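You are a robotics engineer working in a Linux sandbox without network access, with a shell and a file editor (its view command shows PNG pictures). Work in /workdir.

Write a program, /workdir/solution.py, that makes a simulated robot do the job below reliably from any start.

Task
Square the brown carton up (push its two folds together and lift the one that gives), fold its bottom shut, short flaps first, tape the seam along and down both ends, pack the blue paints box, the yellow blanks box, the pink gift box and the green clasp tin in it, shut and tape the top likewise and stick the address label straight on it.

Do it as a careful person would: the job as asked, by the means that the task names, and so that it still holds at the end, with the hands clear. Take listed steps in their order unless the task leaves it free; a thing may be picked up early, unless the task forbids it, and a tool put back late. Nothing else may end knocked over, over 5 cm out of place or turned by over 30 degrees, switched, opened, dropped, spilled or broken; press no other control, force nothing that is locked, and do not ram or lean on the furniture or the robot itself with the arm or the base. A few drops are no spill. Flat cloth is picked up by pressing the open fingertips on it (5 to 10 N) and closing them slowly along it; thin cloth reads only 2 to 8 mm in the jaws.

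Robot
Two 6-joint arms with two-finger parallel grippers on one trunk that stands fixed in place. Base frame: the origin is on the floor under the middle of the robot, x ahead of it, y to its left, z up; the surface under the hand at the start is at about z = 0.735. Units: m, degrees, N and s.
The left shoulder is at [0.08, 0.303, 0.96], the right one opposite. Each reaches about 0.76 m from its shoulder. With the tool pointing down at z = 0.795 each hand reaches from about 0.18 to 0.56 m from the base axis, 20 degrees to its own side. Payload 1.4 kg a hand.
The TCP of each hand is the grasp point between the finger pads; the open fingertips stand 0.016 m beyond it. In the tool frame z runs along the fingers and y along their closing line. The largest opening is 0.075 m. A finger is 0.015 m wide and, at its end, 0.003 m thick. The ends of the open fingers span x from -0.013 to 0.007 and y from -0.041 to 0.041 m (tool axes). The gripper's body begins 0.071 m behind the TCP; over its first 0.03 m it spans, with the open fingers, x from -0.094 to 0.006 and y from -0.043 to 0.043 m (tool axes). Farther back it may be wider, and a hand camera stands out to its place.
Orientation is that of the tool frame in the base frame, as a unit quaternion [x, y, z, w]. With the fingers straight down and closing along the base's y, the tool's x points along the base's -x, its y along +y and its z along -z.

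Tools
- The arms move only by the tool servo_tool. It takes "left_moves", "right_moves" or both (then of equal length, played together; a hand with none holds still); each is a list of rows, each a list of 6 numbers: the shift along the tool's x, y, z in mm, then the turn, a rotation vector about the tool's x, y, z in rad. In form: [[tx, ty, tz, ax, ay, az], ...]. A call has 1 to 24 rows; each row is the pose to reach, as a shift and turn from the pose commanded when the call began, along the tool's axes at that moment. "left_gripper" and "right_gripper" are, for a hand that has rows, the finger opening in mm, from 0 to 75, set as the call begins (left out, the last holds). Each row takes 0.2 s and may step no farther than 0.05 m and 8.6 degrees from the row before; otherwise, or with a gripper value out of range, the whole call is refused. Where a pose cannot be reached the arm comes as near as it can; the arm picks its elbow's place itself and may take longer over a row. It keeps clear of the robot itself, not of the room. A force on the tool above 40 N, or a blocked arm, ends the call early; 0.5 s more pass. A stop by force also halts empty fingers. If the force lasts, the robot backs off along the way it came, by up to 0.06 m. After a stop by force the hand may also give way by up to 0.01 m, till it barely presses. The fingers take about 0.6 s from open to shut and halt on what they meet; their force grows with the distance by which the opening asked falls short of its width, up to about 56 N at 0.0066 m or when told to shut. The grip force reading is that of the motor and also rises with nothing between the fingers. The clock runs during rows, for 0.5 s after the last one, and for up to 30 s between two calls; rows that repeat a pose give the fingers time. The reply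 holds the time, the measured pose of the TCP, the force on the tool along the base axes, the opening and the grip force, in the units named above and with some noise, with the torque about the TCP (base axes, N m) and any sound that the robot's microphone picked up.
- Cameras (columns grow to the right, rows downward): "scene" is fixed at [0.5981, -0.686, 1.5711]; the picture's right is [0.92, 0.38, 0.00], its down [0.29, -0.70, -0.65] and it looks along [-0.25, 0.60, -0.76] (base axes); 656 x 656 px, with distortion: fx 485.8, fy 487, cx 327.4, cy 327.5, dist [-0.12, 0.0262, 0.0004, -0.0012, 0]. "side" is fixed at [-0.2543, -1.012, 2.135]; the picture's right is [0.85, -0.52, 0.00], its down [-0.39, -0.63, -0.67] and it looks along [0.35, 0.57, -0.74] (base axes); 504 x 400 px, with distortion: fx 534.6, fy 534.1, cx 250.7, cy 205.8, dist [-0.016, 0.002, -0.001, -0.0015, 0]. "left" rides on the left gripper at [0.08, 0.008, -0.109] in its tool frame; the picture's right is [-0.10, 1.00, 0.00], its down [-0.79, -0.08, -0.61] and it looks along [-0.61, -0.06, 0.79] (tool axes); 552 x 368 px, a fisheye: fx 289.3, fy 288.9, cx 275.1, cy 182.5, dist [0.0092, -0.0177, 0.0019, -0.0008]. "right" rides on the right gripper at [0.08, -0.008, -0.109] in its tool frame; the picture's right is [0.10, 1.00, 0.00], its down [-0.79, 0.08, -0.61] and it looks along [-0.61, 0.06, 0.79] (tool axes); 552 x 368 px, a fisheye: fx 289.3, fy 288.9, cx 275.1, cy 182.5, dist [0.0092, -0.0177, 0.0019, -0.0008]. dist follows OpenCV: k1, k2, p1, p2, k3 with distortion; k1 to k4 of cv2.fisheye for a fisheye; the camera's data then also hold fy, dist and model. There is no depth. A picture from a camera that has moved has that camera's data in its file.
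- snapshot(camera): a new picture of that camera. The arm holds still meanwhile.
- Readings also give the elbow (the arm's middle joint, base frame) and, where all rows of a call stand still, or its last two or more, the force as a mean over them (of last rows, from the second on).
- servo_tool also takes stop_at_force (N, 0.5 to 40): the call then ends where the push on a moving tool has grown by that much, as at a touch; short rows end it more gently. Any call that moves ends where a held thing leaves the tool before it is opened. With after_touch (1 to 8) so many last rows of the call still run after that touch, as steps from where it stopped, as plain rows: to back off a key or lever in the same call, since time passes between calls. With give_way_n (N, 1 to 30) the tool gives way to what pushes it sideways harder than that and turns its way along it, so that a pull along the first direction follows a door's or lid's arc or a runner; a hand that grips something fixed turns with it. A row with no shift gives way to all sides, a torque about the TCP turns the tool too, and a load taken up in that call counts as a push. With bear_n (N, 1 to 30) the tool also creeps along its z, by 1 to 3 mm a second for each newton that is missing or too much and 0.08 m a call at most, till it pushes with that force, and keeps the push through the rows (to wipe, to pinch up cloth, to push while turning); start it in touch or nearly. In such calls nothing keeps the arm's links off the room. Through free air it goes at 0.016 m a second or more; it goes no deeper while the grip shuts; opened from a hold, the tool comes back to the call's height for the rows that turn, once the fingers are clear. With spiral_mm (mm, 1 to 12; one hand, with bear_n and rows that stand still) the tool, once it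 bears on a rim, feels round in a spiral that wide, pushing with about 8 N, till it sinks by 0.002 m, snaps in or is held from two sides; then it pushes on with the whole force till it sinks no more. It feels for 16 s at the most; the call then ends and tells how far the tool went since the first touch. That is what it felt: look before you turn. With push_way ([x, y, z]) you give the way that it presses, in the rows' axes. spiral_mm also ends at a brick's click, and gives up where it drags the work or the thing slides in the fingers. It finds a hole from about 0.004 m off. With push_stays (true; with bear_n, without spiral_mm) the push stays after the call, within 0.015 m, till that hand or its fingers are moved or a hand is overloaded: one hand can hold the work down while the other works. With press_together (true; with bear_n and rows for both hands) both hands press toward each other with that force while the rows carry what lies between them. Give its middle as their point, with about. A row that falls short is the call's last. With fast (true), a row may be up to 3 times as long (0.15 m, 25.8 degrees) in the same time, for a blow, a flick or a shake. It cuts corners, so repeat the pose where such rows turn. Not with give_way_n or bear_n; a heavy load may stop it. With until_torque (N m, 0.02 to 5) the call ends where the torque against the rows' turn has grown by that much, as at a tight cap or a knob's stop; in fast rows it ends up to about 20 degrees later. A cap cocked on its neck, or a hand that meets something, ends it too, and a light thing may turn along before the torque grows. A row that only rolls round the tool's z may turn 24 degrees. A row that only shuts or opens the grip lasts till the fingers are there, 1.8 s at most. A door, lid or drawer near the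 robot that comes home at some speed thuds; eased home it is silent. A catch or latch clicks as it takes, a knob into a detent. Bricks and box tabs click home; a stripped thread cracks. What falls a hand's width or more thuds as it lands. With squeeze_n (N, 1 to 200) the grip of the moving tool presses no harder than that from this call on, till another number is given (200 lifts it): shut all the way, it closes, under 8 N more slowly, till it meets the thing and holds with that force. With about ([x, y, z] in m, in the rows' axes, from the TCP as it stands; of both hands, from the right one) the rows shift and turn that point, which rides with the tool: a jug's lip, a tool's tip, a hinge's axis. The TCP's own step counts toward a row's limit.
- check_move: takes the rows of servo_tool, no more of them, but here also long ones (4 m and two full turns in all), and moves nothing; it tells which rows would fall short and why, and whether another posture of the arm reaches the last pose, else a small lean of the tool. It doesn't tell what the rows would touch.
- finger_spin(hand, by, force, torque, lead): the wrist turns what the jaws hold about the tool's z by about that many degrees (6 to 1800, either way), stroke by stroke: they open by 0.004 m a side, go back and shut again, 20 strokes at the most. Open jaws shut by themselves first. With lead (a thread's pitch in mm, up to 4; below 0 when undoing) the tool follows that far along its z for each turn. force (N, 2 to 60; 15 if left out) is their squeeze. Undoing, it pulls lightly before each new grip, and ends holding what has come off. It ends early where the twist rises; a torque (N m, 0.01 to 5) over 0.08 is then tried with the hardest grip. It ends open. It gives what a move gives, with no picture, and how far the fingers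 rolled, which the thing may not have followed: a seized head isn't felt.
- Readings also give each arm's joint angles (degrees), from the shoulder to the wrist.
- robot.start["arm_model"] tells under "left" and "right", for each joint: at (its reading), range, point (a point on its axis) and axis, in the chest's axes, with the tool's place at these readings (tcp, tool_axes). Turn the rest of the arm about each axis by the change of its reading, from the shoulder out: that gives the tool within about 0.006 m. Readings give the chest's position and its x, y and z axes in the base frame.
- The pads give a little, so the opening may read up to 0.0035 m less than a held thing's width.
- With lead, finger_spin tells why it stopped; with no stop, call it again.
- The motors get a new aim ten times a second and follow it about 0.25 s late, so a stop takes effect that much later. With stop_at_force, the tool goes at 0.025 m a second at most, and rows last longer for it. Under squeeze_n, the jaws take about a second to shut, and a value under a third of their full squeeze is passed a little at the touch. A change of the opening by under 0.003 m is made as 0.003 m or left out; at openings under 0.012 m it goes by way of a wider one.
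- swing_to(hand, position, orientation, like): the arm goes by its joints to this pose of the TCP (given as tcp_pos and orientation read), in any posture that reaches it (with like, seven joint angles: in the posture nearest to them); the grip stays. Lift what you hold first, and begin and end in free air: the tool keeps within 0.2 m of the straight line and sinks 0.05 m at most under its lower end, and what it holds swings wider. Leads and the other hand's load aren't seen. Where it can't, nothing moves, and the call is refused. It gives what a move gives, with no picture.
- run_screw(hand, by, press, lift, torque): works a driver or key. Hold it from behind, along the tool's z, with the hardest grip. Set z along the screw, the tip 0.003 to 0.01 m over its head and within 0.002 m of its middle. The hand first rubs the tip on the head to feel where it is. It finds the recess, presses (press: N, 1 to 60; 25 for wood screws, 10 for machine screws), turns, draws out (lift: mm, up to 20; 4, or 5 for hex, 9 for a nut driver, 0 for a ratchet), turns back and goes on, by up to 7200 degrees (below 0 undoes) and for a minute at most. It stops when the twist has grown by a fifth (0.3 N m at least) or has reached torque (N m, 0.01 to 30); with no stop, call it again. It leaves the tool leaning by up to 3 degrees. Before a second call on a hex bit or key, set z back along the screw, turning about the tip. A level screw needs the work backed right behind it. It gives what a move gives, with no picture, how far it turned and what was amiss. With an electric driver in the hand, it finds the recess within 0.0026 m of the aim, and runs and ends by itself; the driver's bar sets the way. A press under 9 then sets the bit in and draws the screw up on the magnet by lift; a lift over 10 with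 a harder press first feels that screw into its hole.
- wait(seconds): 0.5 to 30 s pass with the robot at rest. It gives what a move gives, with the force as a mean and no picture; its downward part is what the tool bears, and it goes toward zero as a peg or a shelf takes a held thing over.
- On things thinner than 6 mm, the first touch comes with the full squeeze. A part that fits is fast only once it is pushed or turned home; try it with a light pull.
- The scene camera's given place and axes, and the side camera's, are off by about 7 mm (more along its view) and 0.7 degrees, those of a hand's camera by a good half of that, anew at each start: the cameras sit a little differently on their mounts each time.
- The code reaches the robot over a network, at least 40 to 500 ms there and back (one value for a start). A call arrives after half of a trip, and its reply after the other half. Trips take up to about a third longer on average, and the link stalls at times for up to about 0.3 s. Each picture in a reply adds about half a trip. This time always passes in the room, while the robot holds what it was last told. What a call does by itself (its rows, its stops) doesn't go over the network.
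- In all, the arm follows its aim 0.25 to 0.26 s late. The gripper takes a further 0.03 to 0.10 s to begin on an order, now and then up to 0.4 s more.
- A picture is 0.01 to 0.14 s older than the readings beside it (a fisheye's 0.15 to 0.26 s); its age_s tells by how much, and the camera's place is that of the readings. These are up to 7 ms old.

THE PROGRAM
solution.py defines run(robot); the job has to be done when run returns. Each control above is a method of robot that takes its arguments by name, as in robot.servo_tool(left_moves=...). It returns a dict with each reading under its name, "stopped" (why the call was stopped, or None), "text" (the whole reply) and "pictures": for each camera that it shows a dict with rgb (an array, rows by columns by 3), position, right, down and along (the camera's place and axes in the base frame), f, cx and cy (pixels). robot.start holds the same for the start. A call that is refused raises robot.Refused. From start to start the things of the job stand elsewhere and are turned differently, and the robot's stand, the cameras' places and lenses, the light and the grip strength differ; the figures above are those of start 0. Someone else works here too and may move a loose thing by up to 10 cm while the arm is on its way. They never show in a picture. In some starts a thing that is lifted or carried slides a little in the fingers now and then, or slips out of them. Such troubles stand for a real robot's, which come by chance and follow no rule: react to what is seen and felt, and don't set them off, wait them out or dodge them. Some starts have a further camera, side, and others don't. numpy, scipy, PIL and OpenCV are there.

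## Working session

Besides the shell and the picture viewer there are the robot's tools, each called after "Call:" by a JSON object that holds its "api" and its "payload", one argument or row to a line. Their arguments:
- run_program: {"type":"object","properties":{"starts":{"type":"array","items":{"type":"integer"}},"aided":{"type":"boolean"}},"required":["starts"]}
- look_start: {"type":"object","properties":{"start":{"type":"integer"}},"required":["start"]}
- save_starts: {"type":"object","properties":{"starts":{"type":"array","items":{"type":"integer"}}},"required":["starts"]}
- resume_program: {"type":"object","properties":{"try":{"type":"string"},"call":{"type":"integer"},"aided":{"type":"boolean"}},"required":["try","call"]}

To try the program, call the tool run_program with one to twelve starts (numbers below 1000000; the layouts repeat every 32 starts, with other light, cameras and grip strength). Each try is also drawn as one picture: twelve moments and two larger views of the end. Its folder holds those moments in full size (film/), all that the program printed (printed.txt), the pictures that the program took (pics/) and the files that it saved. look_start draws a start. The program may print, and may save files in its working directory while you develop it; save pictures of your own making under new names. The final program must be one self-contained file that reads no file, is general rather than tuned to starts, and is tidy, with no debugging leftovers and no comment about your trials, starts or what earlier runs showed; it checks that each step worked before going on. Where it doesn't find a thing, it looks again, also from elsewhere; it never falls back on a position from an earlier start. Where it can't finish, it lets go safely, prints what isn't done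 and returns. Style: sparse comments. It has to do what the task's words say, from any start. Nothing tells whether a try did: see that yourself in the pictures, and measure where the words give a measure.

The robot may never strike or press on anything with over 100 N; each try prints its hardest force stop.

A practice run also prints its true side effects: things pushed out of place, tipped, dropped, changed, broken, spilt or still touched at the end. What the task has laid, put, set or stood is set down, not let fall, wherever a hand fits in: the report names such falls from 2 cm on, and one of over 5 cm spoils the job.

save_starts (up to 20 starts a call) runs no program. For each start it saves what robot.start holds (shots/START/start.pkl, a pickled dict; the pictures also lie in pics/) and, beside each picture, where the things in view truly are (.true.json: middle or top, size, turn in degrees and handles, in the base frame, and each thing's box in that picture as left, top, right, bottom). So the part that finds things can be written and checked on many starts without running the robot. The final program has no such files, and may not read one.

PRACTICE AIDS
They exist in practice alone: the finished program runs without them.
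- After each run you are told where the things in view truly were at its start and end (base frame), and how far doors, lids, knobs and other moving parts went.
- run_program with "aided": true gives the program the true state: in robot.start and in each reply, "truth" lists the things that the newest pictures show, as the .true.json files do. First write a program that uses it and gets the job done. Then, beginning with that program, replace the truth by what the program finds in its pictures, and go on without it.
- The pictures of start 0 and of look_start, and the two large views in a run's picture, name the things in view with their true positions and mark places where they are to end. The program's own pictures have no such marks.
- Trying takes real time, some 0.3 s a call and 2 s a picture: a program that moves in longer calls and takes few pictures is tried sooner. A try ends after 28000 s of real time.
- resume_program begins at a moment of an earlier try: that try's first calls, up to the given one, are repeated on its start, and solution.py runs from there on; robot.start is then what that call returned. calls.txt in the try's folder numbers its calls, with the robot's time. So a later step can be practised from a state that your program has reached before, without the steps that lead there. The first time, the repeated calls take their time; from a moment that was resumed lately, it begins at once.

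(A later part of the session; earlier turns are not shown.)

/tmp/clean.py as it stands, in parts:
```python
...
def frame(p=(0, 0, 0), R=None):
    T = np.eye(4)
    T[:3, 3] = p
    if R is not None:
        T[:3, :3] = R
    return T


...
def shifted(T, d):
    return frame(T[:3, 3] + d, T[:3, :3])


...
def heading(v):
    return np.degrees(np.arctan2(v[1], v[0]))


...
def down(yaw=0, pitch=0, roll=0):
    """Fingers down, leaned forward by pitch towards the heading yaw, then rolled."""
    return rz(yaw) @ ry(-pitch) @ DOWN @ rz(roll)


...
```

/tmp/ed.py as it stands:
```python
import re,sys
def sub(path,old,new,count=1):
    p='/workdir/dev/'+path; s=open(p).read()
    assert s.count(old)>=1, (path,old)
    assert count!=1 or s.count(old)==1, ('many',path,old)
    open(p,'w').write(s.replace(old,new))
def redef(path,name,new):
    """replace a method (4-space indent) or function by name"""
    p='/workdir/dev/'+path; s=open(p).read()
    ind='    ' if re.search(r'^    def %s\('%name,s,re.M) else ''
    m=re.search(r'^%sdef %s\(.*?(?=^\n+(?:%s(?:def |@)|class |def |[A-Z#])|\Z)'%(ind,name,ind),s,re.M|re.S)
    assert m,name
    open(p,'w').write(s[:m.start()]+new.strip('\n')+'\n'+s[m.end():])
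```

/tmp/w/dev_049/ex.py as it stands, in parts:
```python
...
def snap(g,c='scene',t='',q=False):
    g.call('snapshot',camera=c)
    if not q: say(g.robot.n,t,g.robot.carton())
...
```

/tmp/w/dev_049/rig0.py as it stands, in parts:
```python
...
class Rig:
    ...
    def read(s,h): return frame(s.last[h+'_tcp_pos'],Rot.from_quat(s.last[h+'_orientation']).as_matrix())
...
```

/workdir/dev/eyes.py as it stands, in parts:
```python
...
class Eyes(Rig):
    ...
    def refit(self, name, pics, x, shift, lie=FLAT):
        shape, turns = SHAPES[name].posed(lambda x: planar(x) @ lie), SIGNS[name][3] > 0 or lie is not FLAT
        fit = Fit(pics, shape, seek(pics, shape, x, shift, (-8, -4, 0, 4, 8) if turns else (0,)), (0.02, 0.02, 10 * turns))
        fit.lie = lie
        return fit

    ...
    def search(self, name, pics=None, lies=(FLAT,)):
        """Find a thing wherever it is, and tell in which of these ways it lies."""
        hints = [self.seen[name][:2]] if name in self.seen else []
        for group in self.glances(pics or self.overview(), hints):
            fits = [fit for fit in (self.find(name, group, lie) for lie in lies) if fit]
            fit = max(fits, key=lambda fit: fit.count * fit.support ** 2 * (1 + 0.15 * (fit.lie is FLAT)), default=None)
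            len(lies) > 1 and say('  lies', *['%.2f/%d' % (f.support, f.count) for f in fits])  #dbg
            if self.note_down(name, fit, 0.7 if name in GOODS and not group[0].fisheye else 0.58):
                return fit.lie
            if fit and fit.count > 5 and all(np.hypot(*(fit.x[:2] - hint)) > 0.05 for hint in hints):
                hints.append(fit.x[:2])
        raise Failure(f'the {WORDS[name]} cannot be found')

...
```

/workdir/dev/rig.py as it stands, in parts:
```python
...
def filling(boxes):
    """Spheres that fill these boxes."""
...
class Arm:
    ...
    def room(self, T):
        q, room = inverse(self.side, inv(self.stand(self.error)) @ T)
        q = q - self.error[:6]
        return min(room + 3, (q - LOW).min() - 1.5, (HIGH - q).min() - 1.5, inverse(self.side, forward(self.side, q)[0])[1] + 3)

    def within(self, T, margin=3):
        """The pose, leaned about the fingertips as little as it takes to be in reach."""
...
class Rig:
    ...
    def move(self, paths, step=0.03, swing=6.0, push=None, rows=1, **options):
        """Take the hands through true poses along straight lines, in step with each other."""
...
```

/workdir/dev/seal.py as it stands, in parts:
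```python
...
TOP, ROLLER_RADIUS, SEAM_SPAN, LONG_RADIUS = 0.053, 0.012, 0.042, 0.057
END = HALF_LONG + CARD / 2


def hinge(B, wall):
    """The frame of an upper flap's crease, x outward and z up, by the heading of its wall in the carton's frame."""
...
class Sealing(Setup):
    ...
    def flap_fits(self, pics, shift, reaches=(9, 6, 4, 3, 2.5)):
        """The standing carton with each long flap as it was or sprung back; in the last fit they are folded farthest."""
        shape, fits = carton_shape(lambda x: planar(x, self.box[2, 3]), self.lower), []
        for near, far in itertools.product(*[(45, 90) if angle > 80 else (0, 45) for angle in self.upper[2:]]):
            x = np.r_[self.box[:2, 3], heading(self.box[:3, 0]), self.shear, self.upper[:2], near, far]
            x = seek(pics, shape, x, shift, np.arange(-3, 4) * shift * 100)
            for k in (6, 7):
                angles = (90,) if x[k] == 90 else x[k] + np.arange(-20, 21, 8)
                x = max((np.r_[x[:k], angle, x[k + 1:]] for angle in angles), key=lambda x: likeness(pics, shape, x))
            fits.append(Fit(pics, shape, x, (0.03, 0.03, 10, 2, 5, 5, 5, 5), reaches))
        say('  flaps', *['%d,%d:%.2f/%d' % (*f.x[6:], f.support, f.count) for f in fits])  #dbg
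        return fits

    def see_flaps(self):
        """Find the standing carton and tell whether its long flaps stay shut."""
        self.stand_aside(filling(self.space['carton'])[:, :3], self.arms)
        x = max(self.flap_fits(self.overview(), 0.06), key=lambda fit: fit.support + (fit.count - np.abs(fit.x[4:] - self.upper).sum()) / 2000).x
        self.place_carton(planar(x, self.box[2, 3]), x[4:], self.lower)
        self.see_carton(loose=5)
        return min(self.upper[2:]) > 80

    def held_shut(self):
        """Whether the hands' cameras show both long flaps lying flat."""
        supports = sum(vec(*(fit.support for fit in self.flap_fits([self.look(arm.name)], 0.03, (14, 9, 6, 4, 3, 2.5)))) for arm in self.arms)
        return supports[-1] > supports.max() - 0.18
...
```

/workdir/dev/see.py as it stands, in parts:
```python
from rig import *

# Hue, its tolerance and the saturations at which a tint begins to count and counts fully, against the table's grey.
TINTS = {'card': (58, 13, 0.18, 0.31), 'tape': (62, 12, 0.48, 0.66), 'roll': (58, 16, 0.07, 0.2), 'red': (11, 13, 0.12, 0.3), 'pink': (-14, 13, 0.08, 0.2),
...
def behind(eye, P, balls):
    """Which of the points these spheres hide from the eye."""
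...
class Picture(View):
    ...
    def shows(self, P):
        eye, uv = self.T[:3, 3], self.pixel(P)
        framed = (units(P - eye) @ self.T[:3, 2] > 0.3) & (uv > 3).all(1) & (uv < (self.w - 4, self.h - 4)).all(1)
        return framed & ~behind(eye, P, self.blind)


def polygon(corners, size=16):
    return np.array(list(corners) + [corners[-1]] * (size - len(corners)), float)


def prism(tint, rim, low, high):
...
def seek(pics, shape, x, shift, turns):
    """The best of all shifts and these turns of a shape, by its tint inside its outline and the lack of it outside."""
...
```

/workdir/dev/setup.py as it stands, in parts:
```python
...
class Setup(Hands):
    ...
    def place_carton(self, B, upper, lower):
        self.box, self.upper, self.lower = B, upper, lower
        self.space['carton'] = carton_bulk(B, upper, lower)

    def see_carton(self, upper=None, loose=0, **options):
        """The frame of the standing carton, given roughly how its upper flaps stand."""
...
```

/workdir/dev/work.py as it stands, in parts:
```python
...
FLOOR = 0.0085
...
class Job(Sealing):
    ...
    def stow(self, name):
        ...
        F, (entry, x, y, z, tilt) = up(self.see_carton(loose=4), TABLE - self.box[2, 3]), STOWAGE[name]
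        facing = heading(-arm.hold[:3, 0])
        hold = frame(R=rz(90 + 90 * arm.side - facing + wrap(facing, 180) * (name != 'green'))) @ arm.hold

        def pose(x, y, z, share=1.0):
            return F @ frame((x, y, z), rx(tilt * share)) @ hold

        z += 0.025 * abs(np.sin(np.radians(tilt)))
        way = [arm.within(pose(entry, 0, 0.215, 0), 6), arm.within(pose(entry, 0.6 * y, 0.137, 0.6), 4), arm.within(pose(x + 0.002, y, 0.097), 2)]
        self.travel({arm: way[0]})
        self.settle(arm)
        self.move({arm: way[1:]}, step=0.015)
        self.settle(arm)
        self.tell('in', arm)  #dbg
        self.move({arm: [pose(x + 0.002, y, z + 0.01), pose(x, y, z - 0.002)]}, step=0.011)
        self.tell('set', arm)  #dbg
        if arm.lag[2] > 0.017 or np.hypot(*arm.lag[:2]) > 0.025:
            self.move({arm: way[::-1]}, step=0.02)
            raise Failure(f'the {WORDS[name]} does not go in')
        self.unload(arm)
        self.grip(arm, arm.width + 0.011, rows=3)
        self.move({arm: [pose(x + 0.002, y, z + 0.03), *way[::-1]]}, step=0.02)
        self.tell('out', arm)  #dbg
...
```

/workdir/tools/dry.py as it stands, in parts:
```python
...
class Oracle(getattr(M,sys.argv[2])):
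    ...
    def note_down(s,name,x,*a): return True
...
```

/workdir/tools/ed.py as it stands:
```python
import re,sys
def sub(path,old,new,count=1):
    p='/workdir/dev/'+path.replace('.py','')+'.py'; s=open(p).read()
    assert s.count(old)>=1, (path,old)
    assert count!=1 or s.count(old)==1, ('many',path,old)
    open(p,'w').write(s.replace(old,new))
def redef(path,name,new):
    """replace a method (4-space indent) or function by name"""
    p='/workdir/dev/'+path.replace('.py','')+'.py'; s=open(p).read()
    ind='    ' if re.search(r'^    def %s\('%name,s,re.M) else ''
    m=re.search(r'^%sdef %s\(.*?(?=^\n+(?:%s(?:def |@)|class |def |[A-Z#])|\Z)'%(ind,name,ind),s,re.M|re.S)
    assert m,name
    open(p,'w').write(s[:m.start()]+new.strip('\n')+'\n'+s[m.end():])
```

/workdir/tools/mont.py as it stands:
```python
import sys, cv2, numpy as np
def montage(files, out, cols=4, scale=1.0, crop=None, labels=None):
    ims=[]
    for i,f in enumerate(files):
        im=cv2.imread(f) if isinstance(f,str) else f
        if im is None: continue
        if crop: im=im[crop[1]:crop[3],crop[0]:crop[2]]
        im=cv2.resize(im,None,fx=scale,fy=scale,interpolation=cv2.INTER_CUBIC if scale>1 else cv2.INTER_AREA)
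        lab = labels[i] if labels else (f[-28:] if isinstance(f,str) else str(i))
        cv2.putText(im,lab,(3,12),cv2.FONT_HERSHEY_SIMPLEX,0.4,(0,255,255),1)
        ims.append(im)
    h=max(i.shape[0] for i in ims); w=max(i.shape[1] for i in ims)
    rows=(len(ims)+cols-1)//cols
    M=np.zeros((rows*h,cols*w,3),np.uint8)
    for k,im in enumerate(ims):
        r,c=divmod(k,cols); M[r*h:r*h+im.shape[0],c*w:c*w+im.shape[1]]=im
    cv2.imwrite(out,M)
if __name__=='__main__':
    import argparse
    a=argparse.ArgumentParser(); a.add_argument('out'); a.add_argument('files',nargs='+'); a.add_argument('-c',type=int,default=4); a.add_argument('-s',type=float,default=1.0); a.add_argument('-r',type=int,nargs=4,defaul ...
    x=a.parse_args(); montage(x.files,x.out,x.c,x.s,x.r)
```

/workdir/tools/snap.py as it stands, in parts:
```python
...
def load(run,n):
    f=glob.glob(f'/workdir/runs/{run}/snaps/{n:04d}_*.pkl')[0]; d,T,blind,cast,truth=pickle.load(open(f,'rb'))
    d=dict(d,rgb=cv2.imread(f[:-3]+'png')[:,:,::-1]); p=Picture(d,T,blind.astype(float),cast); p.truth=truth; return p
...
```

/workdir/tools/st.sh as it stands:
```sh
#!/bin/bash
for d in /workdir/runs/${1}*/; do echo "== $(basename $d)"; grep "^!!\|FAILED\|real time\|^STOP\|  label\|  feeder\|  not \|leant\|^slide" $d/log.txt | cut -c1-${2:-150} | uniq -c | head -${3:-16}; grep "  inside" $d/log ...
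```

```bash
cd /workdir; cat > /tmp/e.py <<'E'
exec(open('/workdir/tools/ed.py').read())
sub('see','''        return framed & ~behind(eye, P, self.blind)
''','''        return framed & ~behind(eye, P, self.blind)

    def screened(self, balls):
        pic = copy.copy(self)
        pic.blind = np.vstack([self.blind, balls])
        return pic
''')
sub('see','from rig import *\n','from rig import *\nimport copy\n')
sub('eyes','''        fit = Fit(pics, shape, seek(pics, shape, x, shift, (-8, -4, 0, 4, 8) if turns else (0,)), (0.02, 0.02, 10 * turns))''','''        if 'carton' in self.space:
            pics = [pic.screened(filling(self.space['carton'])) for pic in pics]
        fit = Fit(pics, shape, seek(pics, shape, x, shift, (-8, -4, 0, 4, 8) if turns else (0,)), (0.02, 0.02, 10 * turns))''')
sub('eyes','''if self.note_down(name, fit, 0.7 if name in GOODS and not group[0].fisheye else 0.58):''','''if self.note_down(name, fit, *(0.7, 0.4) if name in GOODS and not group[0].fisheye else (0.58, 0.55)):''')
sub('work','''        self.move({arm: [pose(x + 0.002, y, z + 0.01), pose(x, y, z - 0.002)]}, step=0.011)''','''        self.move({arm: [pose(x + 0.002, y, z + 0.01), pose(x, y, z - 0.002)]}, step=0.011)''')
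sub('work','''        def pose(x, y, z, share=1.0):
            return F @ frame((x, y, z), rx(tilt * share)) @ hold
''','''        def pose(x, y, z, share=1.0, margin=0):
            return arm.within(F @ frame((x, y, z), rx(tilt * share)) @ hold, margin)
''')
sub('work','''way = [arm.within(pose(entry, 0, 0.215, 0), 6), arm.within(pose(entry, 0.6 * y, 0.137, 0.6), 4), arm.within(pose(x + 0.002, y, 0.097), 2)]''','''way = [pose(entry, 0, 0.215, 0, 6), pose(entry, 0.6 * y, 0.137, 0.6, 4), pose(x + 0.002, y, 0.097, 1, 2)]''')
sub('seal','''(45, 90) if angle > 80 else (0, 45)''','''(45, 90) if angle > SPRUNG else (0, 45)''')
sub('seal','''        self.see_carton(loose=5)
        return min(self.upper[2:]) > 80
''','''        self.see_carton(loose=5)
        shut = min(self.upper[2:]) > SPRUNG
        if shut:
            self.place_carton(self.box, SHUT, self.lower)
        return shut
''')
sub('seal','''END = HALF_LONG + CARD / 2
''','''END = HALF_LONG + CARD / 2
# A folded long flap that nothing holds springs back to less than this angle.
SPRUNG = 66
''')
E
python3 /tmp/e.py; grep -hE "^[0-9]+ carton" runs/0[6-8]*/log.txt | grep -oE "(ftf|btfk|fbf|bbfk)=(4|5|6|7|8)[0-9.]+" | cut -d= -f2 | awk '$1>20 && $1<88 {print int($1/3)*3}' | sort -n | uniq -c | tr '\n' ';'
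python3 - <<'E'
exec(open('/workdir/tools/snap.py').read())
import pickle
g=pickle.load(open('/workdir/runs/082_start132/ck/518.pkl','rb'))
arm=g.R; F=up(g.box,TABLE-g.box[2,3]); print(F[:3,3],heading(F[:3,0]))
from work import *
for lean in (10,20):
  for turn_ in (0,-15,-30):
    hold=tip((0,0,0.009+lean/7000),down(turn_,lean))
    o=[]
    for dx in (-.05,0,.02):
      for (x,y,tilt) in ((0.024,0.028,6),(0.024,0.028,0)):
        T=shifted(F,(dx,0,0))@frame((x,y,FLOOR),rx(tilt))@hold
        o.append(round(arm.room(T)))
    print(lean,turn_,o)
E
```

```text
      5 39;      3 42;      4 45;     13 48;     71 51;      2 78;[ 0.477 -0.002  0.735] 111.5882846415989
10 0 [22, 34, 1, 24, -18, 14]
10 -15 [25, 37, 2, 26, -16, 15]
10 -30 [27, 39, 3, 29, -15, 16]
20 0 [28, 40, 14, 29, -6, 23]
20 -15 [36, 47, 24, 37, 8, 33]
20 -30 [42, 53, 31, 44, 20, 40]
```

```bash
cd /workdir; python3 tools/dry.py work Job "$(cat /tmp/all.txt)" 4 15 | cut -c1-250; python3 tools/build.py dbg
```

```text
4 934s/13s shut_short:l:arm=-13 shut_short:r:arm=-13 peel_label:l:fixed=-6 
15 914s/11s shut_short:l:arm=-18 shut_short:r:arm=-18 peel_label:l:fixed=-7 
```

Call:
{"api": "run_program", "payload": {
  "starts": [43,49,51,63],
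  "aided": true
}}

```text
start 43: the program ran to its end; ended at 797 s after 537 calls; force stops 0; side effects: none; picture: runs/089_start43/film.png
truly, at the start (base frame, m): brown carton middle [0.295, 0.013, 0.737], turned -86.0 degrees; blue paints box middle [0.349, 0.197, 0.754], turned -11.0 degrees; brown carton inside top [0.251, 0.01, 0.813], turned -86.0 degrees; yellow blanks box middle [0.243, 0.219, 0.752], turned 103.0 degrees; pink gift box middle [0.292, 0.339, 0.749], turned 42.0 degrees; green clasp tin middle [0.435, -0.545, 0.752], turned 89.0 degrees; address label middle [0.591, 0.17, 0.81], turned -78.0 degrees; brown carton back wall middle [0.305, -0.136, 0.746], turned to 178.0 degrees (shut 90.0, open 0.0); brown carton back bottom flap middle [0.216, -0.142, 0.746], turned to 0.0 degrees (shut 90.0, open 0.0); brown carton right wall middle [0.307, -0.172, 0.739], turned to 2.0 degrees (shut 90.0, open 0.0); brown carton right bottom flap middle [0.222, -0.177, 0.739], turned to -0.0 degrees (shut 90.0, open 0.0); brown carton back top flap middle [0.393, -0.131, 0.746], turned to 0.0 degrees (shut 90.0, open 0.0); brown carton front bottom flap middle [0.207, 0.007, 0.737], turned to 0.0 degrees (shut 90.0, open 0.0); brown carton left wall middle [0.293, 0.048, 0.743], turned to 2.0 degrees (shut 90.0, open 0.0); brown carton left bottom flap middle [0.208, 0.043, 0.743], turned to 0.0 degrees (shut 90.0, open 0.0); brown carton right top flap middle [0.392, -0.166, 0.739], turned to -0.0 degrees (shut 90.0, open 0.0)
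truly, at the end (base frame, m): brown carton middle [0.517, 0.056, 0.861], turned 114.0 degrees; blue paints box middle [0.453, 0.37, 0.754], turned 10.0 degrees; brown carton inside top [0.447, 0.025, 0.906], turned 114.0 degrees; yellow blanks box middle [0.243, 0.222, 0.752], turned 95.0 degrees; pink gift box middle [0.292, 0.339, 0.749], turned 42.0 degrees; green clasp tin middle [0.435, -0.545, 0.752], turned 89.0 degrees; address label middle [0.591, 0.17, 0.81], turned -78.0 degrees; brown carton right wall middle [0.401, 0.127, 0.861], turned to 89.6 degrees (shut 90.0, open 0.0); brown carton right bottom flap middle [0.416, 0.092, 0.907], turned to 91.4 degrees (shut 90.0, open 0.0); brown carton right top flap middle [0.401, 0.127, 0.777], turned to -0.0 degrees (shut 90.0, open 0.0); brown carton back bottom flap middle [0.411, 0.01, 0.912], turned to 90.3 degrees (shut 90.0, open 0.0); brown carton front bottom flap middle [0.482, 0.04, 0.912], turned to 90.4 degrees (shut 90.0, open 0.0); red tape gun middle [0.384, -0.399, 0.764], turned -11.0 degrees; brown carton back wall middle [0.376, -0.006, 0.861], turned to 90.4 degrees (shut 90.0, open 0.0); brown carton left bottom flap middle [0.476, -0.042, 0.907], turned to 91.8 degrees (shut 90.0, open 0.0); brown carton back top flap middle [0.376, -0.006, 0.773], turned to -0.2 degrees (shut 90.0, open 0.0)
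truly, parts that move: brown carton back wall turns from 90 (shut) to 0 (open) degrees: 178 at the start, 45 to 178 on the way, 90.4 at the end; brown carton back bottom flap turns from 90 (shut) to 0 (open) degrees: 0 at the start, -17.6 to 90.5 on the way, 90.3 at the end; brown carton right wall turns from 90 (shut) to 0 (open) degrees: 2 at the start, 2 to 135 on the way, 89.6 at the end; brown carton right bottom flap turns from 90 (shut) to 0 (open) degrees: -0 at the start, -0 to 171.5 on the way, 91.4 at the end; brown carton back top flap turns from 90 (shut) to 0 (open) degrees: 0 at the start, -0.8 to 8.6 on the way, -0.2 at the end; brown carton front bottom flap turns from 90 (shut) to 0 (open) degrees: 0 at the start, -8.5 to 90.4 on the way, 90.4 at the end; brown carton left wall turns from 90 (shut) to 0 (open) degrees: 2 at the start, 2 to 135 on the way, 89.6 at the end; brown carton left bottom flap turns from 90 (shut) to 0 (open) degrees: 0 at the start, 0 to 172 on the way, 91.8 at the end
Stopped because the arm was blocked. Not done: shutting and taping the bottom; turning the carton upright; packing; shutting and taping the top; putting the tape gun back; labelling.

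start 49: the program ran to its end; ended at 1394 s after 931 calls; force stops 0; side effects: none; picture: runs/089_start49/film.png
truly, at the start (base frame, m): brown carton middle [0.523, 0.074, 0.737], turned -90.0 degrees; blue paints box middle [0.576, 0.463, 0.754], turned -114.0 degrees; brown carton inside top [0.478, 0.074, 0.813], turned -90.0 degrees; yellow blanks box middle [0.426, 0.234, 0.752], turned -75.0 degrees; pink gift box middle [0.566, 0.358, 0.749], turned -81.0 degrees; green clasp tin middle [0.365, -0.429, 0.752], turned 28.0 degrees; address label middle [0.658, 0.334, 0.81], turned -90.0 degrees; brown carton back bottom flap middle [0.434, -0.076, 0.746], turned to 0.0 degrees (shut 90.0, open 0.0); brown carton right bottom flap middle [0.438, -0.111, 0.739], turned to -0.0 degrees (shut 90.0, open 0.0); brown carton front bottom flap middle [0.434, 0.074, 0.737], turned to 0.0 degrees (shut 90.0, open 0.0); brown carton back wall middle [0.523, -0.076, 0.746], turned to 178.0 degrees (shut 90.0, open 0.0); brown carton right wall middle [0.523, -0.111, 0.739], turned to 2.0 degrees (shut 90.0, open 0.0); brown carton left bottom flap middle [0.438, 0.109, 0.743], turned to 0.0 degrees (shut 90.0, open 0.0); brown carton left wall middle [0.523, 0.109, 0.743], turned to 2.0 degrees (shut 90.0, open 0.0); brown carton back top flap middle [0.612, -0.076, 0.746], turned to 0.0 degrees (shut 90.0, open 0.0); brown carton right top flap middle [0.608, -0.111, 0.739], turned to -0.0 degrees (shut 90.0, open 0.0)
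truly, at the end (base frame, m): brown carton middle [0.365, -0.029, 0.787], turned 113.0 degrees; address label middle [0.473, 0.016, 0.84], turned -156.0 degrees; brown carton front top flap middle [0.4, -0.014, 0.838], turned to 90.0 degrees (shut 90.0, open 0.0); brown carton back top flap middle [0.472, 0.014, 0.838], turned to 90.3 degrees (shut 90.0, open 0.0); brown carton back wall middle [0.507, 0.029, 0.787], turned to 89.4 degrees (shut 90.0, open 0.0); brown carton left top flap middle [0.465, -0.067, 0.834], turned to 90.2 degrees (shut 90.0, open 0.0)
truly, parts that move: brown carton back bottom flap turns from 90 (shut) to 0 (open) degrees: 0 at the start, -16.2 to 90.5 on the way, 90 at the end; brown carton right bottom flap turns from 90 (shut) to 0 (open) degrees: -0 at the start, -0 to 171.3 on the way, 89.7 at the end; brown carton front bottom flap turns from 90 (shut) to 0 (open) degrees: 0 at the start, -7.7 to 90.4 on the way, 90 at the end; brown carton back wall turns from 90 (shut) to 0 (open) degrees: 178 at the start, 45 to 178 on the way, 89.4 at the end; brown carton right wall turns from 90 (shut) to 0 (open) degrees: 2 at the start, 2 to 135 on the way, 90.6 at the end; brown carton left bottom flap turns from 90 (shut) to 0 (open) degrees: 0 at the start, 0 to 172 on the way, 89.7 at the end; brown carton left wall turns from 90 (shut) to 0 (open) degrees: 2 at the start, 2 to 135 on the way, 90.6 at the end; brown carton back top flap turns from 90 (shut) to 0 (open) degrees: 0 at the start, -19.6 to 90.3 on the way, 90.3 at the end
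The carton is packed, sealed and labelled.

start 51: the program ran to its end; ended at 1722 s after 986 calls; force stops 0; side effects: none; picture: runs/089_start51/film.png
truly, at the start (base frame, m): brown carton middle [0.396, -0.084, 0.737], turned -89.0 degrees; blue paints box middle [0.502, 0.366, 0.754], turned 122.0 degrees; brown carton inside top [0.352, -0.085, 0.813], turned -89.0 degrees; yellow blanks box middle [0.38, 0.278, 0.752], turned 81.0 degrees; pink gift box middle [0.353, 0.1, 0.749], turned 123.0 degrees; green clasp tin middle [0.453, -0.568, 0.752], turned 147.0 degrees; address label middle [0.606, 0.191, 0.81], turned -112.0 degrees; brown carton front bottom flap middle [0.308, -0.086, 0.737], turned to 0.0 degrees (shut 90.0, open 0.0); brown carton left bottom flap middle [0.311, -0.051, 0.743], turned to 0.0 degrees (shut 90.0, open 0.0); brown carton back bottom flap middle [0.311, -0.236, 0.746], turned to 0.0 degrees (shut 90.0, open 0.0); brown carton left wall middle [0.396, -0.049, 0.743], turned to 2.0 degrees (shut 90.0, open 0.0); brown carton back wall middle [0.399, -0.234, 0.746], turned to 178.0 degrees (shut 90.0, open 0.0); brown carton right bottom flap middle [0.315, -0.271, 0.739], turned to -0.0 degrees (shut 90.0, open 0.0); brown carton right wall middle [0.4, -0.269, 0.739], turned to 2.0 degrees (shut 90.0, open 0.0); brown carton left top flap middle [0.481, -0.047, 0.743], turned to 0.0 degrees (shut 90.0, open 0.0); brown carton front top flap middle [0.485, -0.082, 0.737], turned to 0.0 degrees (shut 90.0, open 0.0)
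truly, at the end (base frame, m): brown carton middle [0.359, -0.028, 0.787], turned 113.0 degrees; address label middle [0.449, 0.008, 0.84], turned -158.0 degrees; brown carton right top flap middle [0.401, 0.071, 0.834], turned to 89.9 degrees (shut 90.0, open 0.0); brown carton right wall middle [0.386, 0.106, 0.787], turned to 89.4 degrees (shut 90.0, open 0.0); brown carton front top flap middle [0.394, -0.013, 0.838], turned to 90.1 degrees (shut 90.0, open 0.0); brown carton back top flap middle [0.465, 0.019, 0.838], turned to 90.2 degrees (shut 90.0, open 0.0); brown carton right bottom flap middle [0.401, 0.071, 0.74], turned to 89.7 degrees (shut 90.0, open 0.0); brown carton back wall middle [0.5, 0.034, 0.787], turned to 90.6 degrees (shut 90.0, open 0.0)
truly, parts that move: brown carton front bottom flap turns from 90 (shut) to 0 (open) degrees: 0 at the start, -7.8 to 90.5 on the way, 90 at the end; brown carton left bottom flap turns from 90 (shut) to 0 (open) degrees: 0 at the start, 0 to 172 on the way, 89.7 at the end; brown carton back bottom flap turns from 90 (shut) to 0 (open) degrees: 0 at the start, -14.1 to 90.6 on the way, 90 at the end; brown carton left wall turns from 90 (shut) to 0 (open) degrees: 2 at the start, 2 to 135 on the way, 89.4 at the end; brown carton back wall turns from 90 (shut) to 0 (open) degrees: 178 at the start, 45 to 178 on the way, 90.6 at the end; brown carton right bottom flap turns from 90 (shut) to 0 (open) degrees: -0 at the start, -0 to 172 on the way, 89.7 at the end; brown carton right wall turns from 90 (shut) to 0 (open) degrees: 2 at the start, 2 to 135 on the way, 89.4 at the end; brown carton left top flap turns from 90 (shut) to 0 (open) degrees: 0 at the start, -0.1 to 172 on the way, 92.4 at the end
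The carton is packed, sealed and labelled.

start 63: the program ran to its end; ended at 1720 s after 935 calls; force stops 0; side effects: none; picture: runs/089_start63/film.png
truly, at the start (base frame, m): brown carton middle [0.441, 0.065, 0.737], turned -93.0 degrees; blue paints box middle [0.388, 0.258, 0.754], turned -109.0 degrees; brown carton inside top [0.397, 0.067, 0.813], turned -93.0 degrees; yellow blanks box middle [0.531, 0.464, 0.752], turned 144.0 degrees; pink gift box middle [0.515, 0.289, 0.749], turned 53.0 degrees; green clasp tin middle [0.545, -0.489, 0.752], turned -5.0 degrees; address label middle [0.632, 0.264, 0.81], turned -63.0 degrees; brown carton back bottom flap middle [0.344, -0.08, 0.746], turned to 0.0 degrees (shut 90.0, open 0.0); brown carton right bottom flap middle [0.346, -0.116, 0.739], turned to -0.0 degrees (shut 90.0, open 0.0); brown carton front bottom flap middle [0.352, 0.069, 0.737], turned to 0.0 degrees (shut 90.0, open 0.0); brown carton back wall middle [0.433, -0.085, 0.746], turned to 178.0 degrees (shut 90.0, open 0.0); brown carton left bottom flap middle [0.358, 0.104, 0.743], turned to 0.0 degrees (shut 90.0, open 0.0); brown carton right wall middle [0.431, -0.12, 0.739], turned to 2.0 degrees (shut 90.0, open 0.0); brown carton left wall middle [0.443, 0.1, 0.743], turned to 2.0 degrees (shut 90.0, open 0.0); brown carton back top flap middle [0.522, -0.09, 0.746], turned to 0.0 degrees (shut 90.0, open 0.0); brown carton right top flap middle [0.516, -0.125, 0.739], turned to -0.0 degrees (shut 90.0, open 0.0)
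truly, at the end (base frame, m): brown carton middle [0.35, -0.025, 0.787], turned 114.0 degrees; address label middle [0.451, 0.014, 0.84], turned -157.0 degrees; brown carton right top flap middle [0.39, 0.07, 0.834], turned to 89.9 degrees (shut 90.0, open 0.0); brown carton right wall middle [0.376, 0.105, 0.787], turned to 92.2 degrees (shut 90.0, open 0.0); red tape gun middle [0.463, -0.34, 0.764], turned 6.0 degrees; brown carton front top flap middle [0.385, -0.01, 0.838], turned to 90.1 degrees (shut 90.0, open 0.0); brown carton back top flap middle [0.458, 0.016, 0.838], turned to 90.2 degrees (shut 90.0, open 0.0); brown carton back wall middle [0.493, 0.031, 0.787], turned to 87.8 degrees (shut 90.0, open 0.0); brown carton left top flap middle [0.453, -0.064, 0.832], turned to 92.5 degrees (shut 90.0, open 0.0)
truly, parts that move: brown carton back bottom flap turns from 90 (shut) to 0 (open) degrees: 0 at the start, -15.8 to 90.5 on the way, 90 at the end; brown carton right bottom flap turns from 90 (shut) to 0 (open) degrees: -0 at the start, -0 to 172 on the way, 89.7 at the end; brown carton front bottom flap turns from 90 (shut) to 0 (open) degrees: 0 at the start, -8.5 to 90.4 on the way, 90 at the end; brown carton back wall turns from 90 (shut) to 0 (open) degrees: 178 at the start, 45 to 178 on the way, 87.8 at the end; brown carton left bottom flap turns from 90 (shut) to 0 (open) degrees: 0 at the start, 0 to 172 on the way, 89.7 at the end; brown carton right wall turns from 90 (shut) to 0 (open) degrees: 2 at the start, 2 to 135 on the way, 92.2 at the end; brown carton left wall turns from 90 (shut) to 0 (open) degrees: 2 at the start, 2 to 135 on the way, 92.2 at the end; brown carton back top flap turns from 90 (shut) to 0 (open) degrees: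 0 at the start, -16.2 to 90.4 on the way, 90.2 at the end
The carton is packed, sealed and labelled.
```

```bash
cd /workdir; tools/st.sh 089 170 14
```

```text
== 089_start43
      1 STOP stopped in row 1 (left hand): the held thing left the tool; the commanded pose is now the measured one
      1 !! restage ('yellow',) the held thing left the tool
      1 STOP stopped in row 3 (right hand): the arm was blocked; the commanded pose is now the measured one
      1 !! tape_end (0.055,) the arm was blocked
      1 STOP stopped in row 4 (right hand): the arm was blocked; the commanded pose is now the measured one
      1 STOP stopped in row 3 (right hand): the arm was blocked; the commanded pose is now the measured one
      1 !! tape_end (0.055,) the arm was blocked
      1 STOP stopped in row 4 (right hand): the arm was blocked; the commanded pose is now the measured one
      1 STOP stopped in row 17 (right hand): the arm was blocked; the commanded pose is now the measured one
      1 !! tape_end (0.055,) the arm was blocked
      1 STOP stopped in row 3 (right hand): the arm was blocked; the commanded pose is now the measured one
      1 STOP stopped in row 5 (right hand): the arm was blocked; the commanded pose is now the measured one
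      1 !! tape_end (0.055,) the arm was blocked
      1 STOP stopped in row 4 (right hand): the arm was blocked; the commanded pose is now the measured one

== 089_start49
      1   not gun (array([   0.54 ,   -0.475, -110.902]), np.float64(0.44), 65, np.float64(0.71))
      1   not gun (array([   0.548,   -0.465, -107.842]), np.float64(0.49), 59, np.float64(0.61))
      1 slide pink [-0.089 -0.01   0.   ] [ 2.294 45.643 92.772 22.035  1.34  85.924]
      1   [575] servo_tool None ['the right forearm leant on something, up to 4 N']
      1   [576] servo_tool None ['the right forearm leant on something, up to 4 N']
      1   feeder 0.02591101633650916 1.0
      1   label [-0.001 -0.041] 1.0123611742184977 1.0 74 0.9777777777777777
      1 real time 1445
blue 79 yellow 16 pink 15 pink 164 green 38 
== 089_start51
      1 !! restage ('pink',) the pink gift box is not held well
      1   not pink (array([  0.367,   0.102, -64.85 ]), np.float64(0.0), 0, np.float64(0.97))
      1 !! restage ('pink',) the pink gift box is not where it was
      1 !! tape_end (0.055,) a long flap does not go down
      1   [654] servo_tool None ['the right forearm leant on something, up to 4 N']
      1   [655] servo_tool None ['the right forearm leant on something, up to 4 N']
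      1   feeder 0.010317366610148123 1.0
      1   label [-0.003 -0.02 ] -0.7376959499287068 1.0 92 0.9795918367346939
      1 real time 1708
blue 67 yellow 63 pink 74 green 43 
== 089_start63
      1 !! stow ('pink',) a fingertip came down on the pink gift box
      1   [577] servo_tool None ['the right forearm leant on something, up to 4 N']
      1 STOP stopped in row 2 (left hand): the arm was blocked (hand on something outside); the commanded pose is now the measured one
      1 !! tape_end (0.055,) the arm was blocked (hand on something outside)
      1   feeder 0.005391511161412512 1.0
      1   label [-0.002 -0.032] -0.5488832485316806 1.0 86 0.9824561403508771
      1 real time 1698
blue 87 yellow 33 pink 62 green 36 
```

```bash
cd /workdir; grep -vE "^\s+(File|return|self\.|raise|~|\^|r =|def )|^Traceback|^rig.Fail|sighting" runs/089_start43/log.txt | awk '/checkpoint .* making room/{p=1} /^plan/{print} p' | grep -nE -B7 -m1 "was blocked" | cut -c1-200; grep "^plan" runs/089_start43/log.txt; grep -A12 -m1 "!! tape_end" runs/089_start43/log.txt | cut -c1-160; n=$(grep -m1 -oE "\[[0-9]+\] servo_tool stopped in row 3" runs/089_start43/log.txt | tr -dc '0-9' | cut -c1-3); echo $n; awk -v n=$n '$1>n-5 && $1<n+6' runs/089_start43/trace.txt | cut -c1-200
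```

```text
78-351 roll [-153.75  -45.    112.      0.      0.  ] at [-149.    5.  -52.] P [-0.9  1.6  1.9]  
79-352 roll [-123.75  -45.    112.      1.      0.  ] at [-132.   -5.  -46.] P [1.6 1.  0.1]  
80-353 roll [-129.75  -56.    112.      0.      0.  ] at [-127.   -1.  -57.] P [-0.5  1.1  0.5]  
81-354 roll [-123.75  -52.    112.      2.      0.  ] at [-124.   -2.  -55.] P [1.5 1.9 0.9]  
82-355 roll [-123.75  -46.    112.      5.5     0.5 ] at [-121.   -2.  -44.] P [4.3 2.8 1.9]  
83-  [356] servo_tool None ['heard: rip']
84-356 roll [-123.75  -12.    112.      5.5     0.5 ] at [-121.   -4.   -9.] P [4.2 2.9 1.6] rip 
85:  [357] servo_tool stopped in row 3 (right hand): the arm was blocked; the commanded pose is now the measured one ['heard: rip, rip']
plan [ 0.44 -0.02 10.  ] [   0.28   -0.53 -110.  ]
!! tape_end (0.055,) the arm was blocked
^^^^^^^^^^^^^^^^^^^^^^^
  File "/workdir/dev/rig.py", line 297, in move
    self.send(orders, **options)
    ~~~~~~~~~^^^^^^^^^^^^^^^^^^^
  File "/workdir/dev/harness.py", line 87, in send
    n=g.robot.n; aims={a:a.aim.copy() for a in orders}; plain(g,orders,jaws,**k); ok=1
                                                        ~~~~~^^^^^^^^^^^^^^^^^^^
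  File "/workdir/dev/rig.py", line 267, in send
    raise Failure(r['stopped'].split(';')[0].split(': ')[-1])
rig.Failure: the arm was blocked

  [360] servo_tool stopped in row 4 (right hand): the arm was blocked; the commanded pose is now the measured one []
357
353 353 lay_strip/roll/move r 2 ok q [  2.   9. 133. -52.  22.  20.] dq [ 0.2  0.6 -0.2 -0.5  0.4  0.3] push [0. 0. 0.] P [-0.8 -0.9  0.5] F [ 0.1  0.9 -1.3] w 0.0219
353 353 lay_strip/roll/move l 2 ok q [-28.  20.  95.  41. -19.  35.] dq [-0.4  0.4 -0.  -1.4 -0.7 -0.4] push [  0.  -0. -16.] P [ -0.    1.5 -14.5] F [-1.3  0.  13.5] w 0.0416
354 354 lay_strip/roll/move r 2 ok q [  3.   8. 133. -51.  21.  20.] dq [ 0.1  0.8 -0.  -0.9 -0.  -0.1] push [-0.8  1.8  0. ] P [-2.4  0.6  0.9] F [ 5.4 -1.9 -5.5] w 0.0219
354 354 lay_strip/roll/move l 2 ok q [-28.  20.  95.  41. -19.  35.] dq [-0.4  0.4 -0.  -1.5 -0.7 -0.3] push [  0.8  -1.8 -16. ] P [  0.8  -0.3 -14.5] F [-0.7 -0.5 14. ] w 0.0416
355 355 lay_strip/roll/move r 3 ok q [  3.   7. 133. -50.  21.  20.] dq [ 0.5  0.1 -0.3 -0.2 -0.1 -0. ] push [-2.2  5.   0.5] P [-4.3  2.8  1.9] F [ 2.6 -4.8 -9.2] w 0.0219
355 355 lay_strip/roll/move l 3 ok q [-28.  20.  95.  41. -19.  35.] dq [-0.5  0.5 -0.1 -1.9 -0.8 -0.3] push [  2.2  -5.  -16. ] P [  2.   -3.1 -14. ] F [-3.9  4.  12.1] w 0.0416
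356 356 lay_strip/roll/move r 5 ok q [  3.   3. 128. -41.  21.  20.] dq [ 0.5  0.3 -0.4 -0.6 -0.   0.2] push [-2.2  5.   0.5] P [-4.4  2.7  1.6] F [ 1.8 -4.  -7.3] w 0.0219
356 356 lay_strip/roll/move l 5 ok q [-28.  20.  95.  41. -19.  35.] dq [-0.5  0.5 -0.2 -1.9 -0.8 -0.2] push [  2.2  -5.  -16. ] P [  1.9  -3.1 -14.2] F [-3.3  3.3 13.1] w 0.0416
358 358 attempt/withdraw/move l 3 ok q [-29.  20.  95.  39. -19.  35.] dq [ 0.  -0.1 -0.  -0.1  0.1 -0. ] push [0. 0. 0.] P [-0.  -0.  -0.1] F [-1.1  2.  -0.8] w 0.0536
359 359 attempt/withdraw/move l 5 ok q [-27.  16.  86.  53. -20.  37.] dq [-0.1  0.2  0.2 -0.4  0.4  0. ] push [0. 0. 0.] P [-0.5  0.5  1. ] F [-0.6 -0.5 -2.3] w 0.0536
362 363 put/lower_to/travel r 17 ok q [-22.   7. 135.  39.   1. -95.] dq [ 0.5  0.3 -0.4 -0.3  0.2  1.8] push [0. 0. 0.] P [-0.8 -2.6 -1.5] F [ 0.1  0.3 -2.6] w 0.0219
```

```bash
cd /workdir; grep -nE "^[0-9]+ roll|blocked|carton \[" runs/089_start43/log.txt | grep -B3 -A1 "\] servo_tool stopped" | cut -c1-170 | head -40; ls runs/089_start43/film; ls runs/089_start43/ck; python3 tools/mont.py /tmp/m.png runs/089_start43/film/0[5-9]*.png runs/089_start43/film/10*.png -c 3 -s 0.85
```

```text
146:354 roll [-123.75  -52.    112.      2.      0.  ] at [-124.   -2.  -55.] P [1.5 1.9 0.9]  
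147:355 roll [-123.75  -46.    112.      5.5     0.5 ] at [-121.   -2.  -44.] P [4.3 2.8 1.9]  
149:356 roll [-123.75  -12.    112.      5.5     0.5 ] at [-121.   -4.   -9.] P [4.2 2.9 1.6] rip 
150:  [357] servo_tool stopped in row 3 (right hand): the arm was blocked; the commanded pose is now the measured one ['heard: rip, rip']
151:STOP stopped in row 3 (right hand): the arm was blocked; the commanded pose is now the measured one
152:!! tape_end (0.055,) the arm was blocked
162:rig.Failure: the arm was blocked
164:  [360] servo_tool stopped in row 4 (right hand): the arm was blocked; the commanded pose is now the measured one []
165:STOP stopped in row 4 (right hand): the arm was blocked; the commanded pose is now the measured one
--
179:404 roll [-123.75  -52.    112.      2.      0.  ] at [-124.    1.  -52.] P [ 2.5 -0.9 -0.8]  
180:405 roll [-123.75  -46.    112.      5.5     0.5 ] at [-121.   -0.  -44.] P [4.9 1.2 0.7]  
182:406 roll [-123.75  -12.    112.      5.5     0.5 ] at [-120.   -3.   -8.] P [4.4 2.3 1.2] rip 
183:  [407] servo_tool stopped in row 3 (right hand): the arm was blocked; the commanded pose is now the measured one []
184:STOP stopped in row 3 (right hand): the arm was blocked; the commanded pose is now the measured one
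185:!! tape_end (0.055,) the arm was blocked
195:rig.Failure: the arm was blocked
197:  [410] servo_tool stopped in row 4 (right hand): the arm was blocked; the commanded pose is now the measured one []
198:STOP stopped in row 4 (right hand): the arm was blocked; the commanded pose is now the measured one
202:430 carton [0.431 0.019] [115.   1.  90.  90.  90.  88.] 0.95/158/1.0 0.97/95/1.0 | C[0.515, 0.052, 0.861] y115 t90 bbfk=90.4 bwk=90.3 fbf=90.4 lbf=91.8 rbf=91.4 rw=8
203:432 carton [0.431 0.019] [115.   1.  90.  90.  90.  90.] 0.93/153/1.0 0.96/94/1.0 | C[0.515, 0.052, 0.861] y115 t90 bbfk=90.4 bwk=90.3 fbf=90.4 lbf=91.8 rbf=91.4 rw=8
205:438 carton [0.432 0.02 ] [115.   1.  90.  90.  90.  90.] 0.91/137/0.9 0.96/85/0.9 | C[0.516, 0.052, 0.861] y115 t90 bbfk=90.4 bwk=90.3 fbf=90.4 lbf=91.8 rbf=91.6 rw=8
209:  [450] servo_tool stopped in row 17 (right hand): the arm was blocked; the commanded pose is now the measured one []
210:STOP stopped in row 17 (right hand): the arm was blocked; the commanded pose is now the measured one
211:!! tape_end (0.055,) the arm was blocked
219:rig.Failure: the arm was blocked
221:  [453] servo_tool stopped in row 3 (right hand): the arm was blocked; the commanded pose is now the measured one []
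222:STOP stopped in row 3 (right hand): the arm was blocked; the commanded pose is now the measured one
--
234:495 roll [-129.75  -56.    112.      0.      0.  ] at [-127.   -1.  -59.] P [-0.5  1.4  0.5]  
235:496 roll [-123.75  -52.    112.      2.      0.  ] at [-125.   -1.  -54.] P [1.9 1.  0.3]  
236:497 roll [-123.75  -46.    112.      5.5     0.5 ] at [-121.   -1.  -46.] P [4.6 2.3 1.5]  
237:  [498] servo_tool stopped in row 5 (right hand): the arm was blocked; the commanded pose is now the measured one ['heard: rip']
238:STOP stopped in row 5 (right hand): the arm was blocked; the commanded pose is now the measured one
239:!! tape_end (0.055,) the arm was blocked
249:rig.Failure: the arm was blocked
251:  [501] servo_tool stopped in row 4 (right hand): the arm was blocked; the commanded pose is now the measured one []
252:STOP stopped in row 4 (right hand): the arm was blocked; the commanded pose is now the measured one
253:FAILED shutting and taping the bottom the arm was blocked Traceback (most recent call last):
273:rig.Failure: the arm was blocked
00_0s.png
01_67s.png
02_122s.png
03_224s.png
04_353s.png
05_433s.png
06_473s.png
07_555s.png
08_631s.png
09_696s.png
10_705s.png
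11_797s.png
196.pkl
257.pkl
284.pkl
348.pkl
398.pkl
448.pkl
490.pkl
72.pkl
```

View /tmp/m.png

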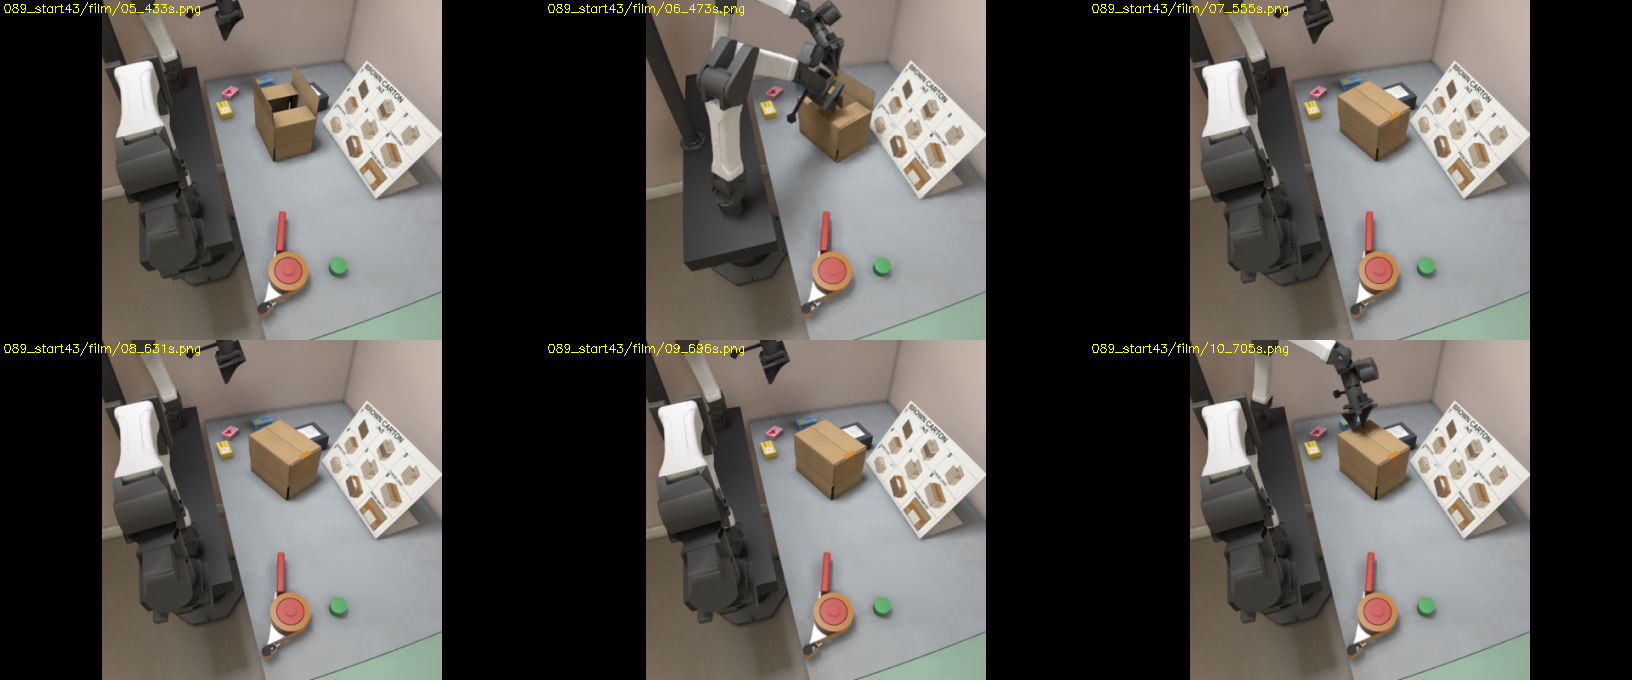

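```bash
cd /workdir; awk '($1>=358 && $1<=363) || ($1>=405 && $1<=411) || ($1>=447 && $1<=455)|| ($1>=497 && $1<=502)' runs/089_start43/trace.txt | grep " r [0-9]" | cut -c1-190; grep -E "^(35[5-9]|360|45[0-3]) " runs/089_start43/calls.txt | tr '\n' ';'; echo; echo 63; grep -B8 -m1 "was blocked" runs/089_start63/log.txt | cut -c1-190; grep -A8 -m1 '!! tape_end' runs/089_start63/log.txt | grep File | cut -c1-100
```

```text
363 363 travel/send/send r 13 ok q [-22.   7. 135.  39.   1. -95.] dq [ 0.5  0.3 -0.4 -0.3  0.2  1.8] push [0. 0. 0.] P [-0.8 -2.6 -1.5] F [ 0.1  0.3 -2.6] w 0.0219
362 363 put/lower_to/travel r 17 ok q [-22.   7. 135.  39.   1. -95.] dq [ 0.5  0.3 -0.4 -0.3  0.2  1.8] push [0. 0. 0.] P [-0.8 -2.6 -1.5] F [ 0.1  0.3 -2.6] w 0.0219
405 405 lay_strip/roll/move r 3 ok q [  5.   6. 133. -48.  20.  20.] dq [ 0.2 -0.1  0.1 -0.5  0.4  0.2] push [-2.3  5.   0.5] P [-3.2  3.9  0.7] F [ 2.5 -3.8 -9.4] w 0.0219
406 406 lay_strip/roll/move r 5 ok q [  5.   1. 129. -39.  21.  20.] dq [ 0.4  0.1 -0.3 -0.7  0.4  0.2] push [-2.3  5.   0.5] P [-4.   3.   1.2] F [ 2.9 -4.6 -8.5] w 0.0219
447 447 tape_end/take/grip r 4 ok q [-23.  20. 141.  20.   0. -96.] dq [ 0.3  0.1  0.2 -0.2  0.4 -0.1] push [0. 0. 0.] P [-0.4 -0.6  0.5] F [-0.9 -0.8  3.6] w 0.0219
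448 448 tape_end/take/move r 4 ok q [-23.   6. 135.  40.   0. -96.] dq [ 0.4  0.1  0.  -1.   0.7  0.1] push [0. 0. 0.] P [-1.1 -0.9 -0.3] F [ 0.5 -0.4 -6.2] w 0.0219
455 456 put/lower_to/travel r 25 ok q [-22.   7. 135.  39.   1. -92.] dq [ 0.  -0.   0.1  0.4 -0.1 -0.1] push [0. 0. 0.] P [-0.1  0.2  0.1] F [ 0.4  0.5 -2.3] w 0.0219
497 497 lay_strip/roll/move r 3 ok q [  6.   5. 134. -48.  18.  19.] dq [ 0.3  0.1  0.2 -0.5 -0.1  0.1] push [-2.3  5.   0.5] P [-4.   3.2  1.5] F [ 1.5 -3.6 -7.9] w 0.0219
355 520.4 s servo_tool;356 522.0 s servo_tool;357 523.8 s servo_tool;358 525.0 s servo_tool;359 526.6 s servo_tool;360 528.6 s servo_tool;450 664.9 s servo_tool;451 666.1 s servo_tool;452 667.8 s servo_tool;453 669.5 s servo_tool;
63
647 (np.float64(9.3), 73, 53) l lag [ 9. -3. 12.] P [ -2.  -2. -11.] r lag [-1.  0.  0.] P [  3.   1. -12.] 
648 (np.float64(11.0), 74, 52) l lag [ 9. -2. 13.] P [ -2.  -2. -13.] r lag [-0. -0.  0.] P [  3.   1. -12.] 
649 (np.float64(11.0), 74, 52) l lag [ 9. -2. 13.] P [ -2.  -3. -13.] r lag [-0. -0.  0.] P [  3.   1. -12.] 
650 (np.float64(11.0), 73, 52) l lag [ 9. -3. 13.] P [ -2.  -2. -13.] r lag [-1.  0.  0.] P [  3.   1. -12.] 
651 (np.float64(11.0), 73, 52) l lag [ 9. -3. 13.] P [ -2.  -3. -13.] r lag [-1.  0.  0.] P [  3.   1. -12.] 
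652 (np.float64(11.0), 74, 52) l lag [ 9. -3. 13.] P [ -2.  -2. -13.] r lag [-1.  0.  0.] P [  3.   1. -12.] 
653 (np.float64(11.0), 74, 52) l lag [ 9. -3. 13.] P [ -2.  -2. -13.] r lag [-1.  0.  0.] P [  3.   1. -12.] 
654 (np.float64(11.0), 74, 52) l lag [ 9. -3. 13.] P [ -2.  -2. -13.] r lag [-1.  0.  0.] P [  3.   1. -12.] 
  [655] servo_tool stopped in row 2 (left hand): the arm was blocked (hand on something outside); the commanded pose is now the measured one []
  File "/workdir/dev/harness.py", line 87, in send
  File "/workdir/dev/rig.py", line 267, in send
```

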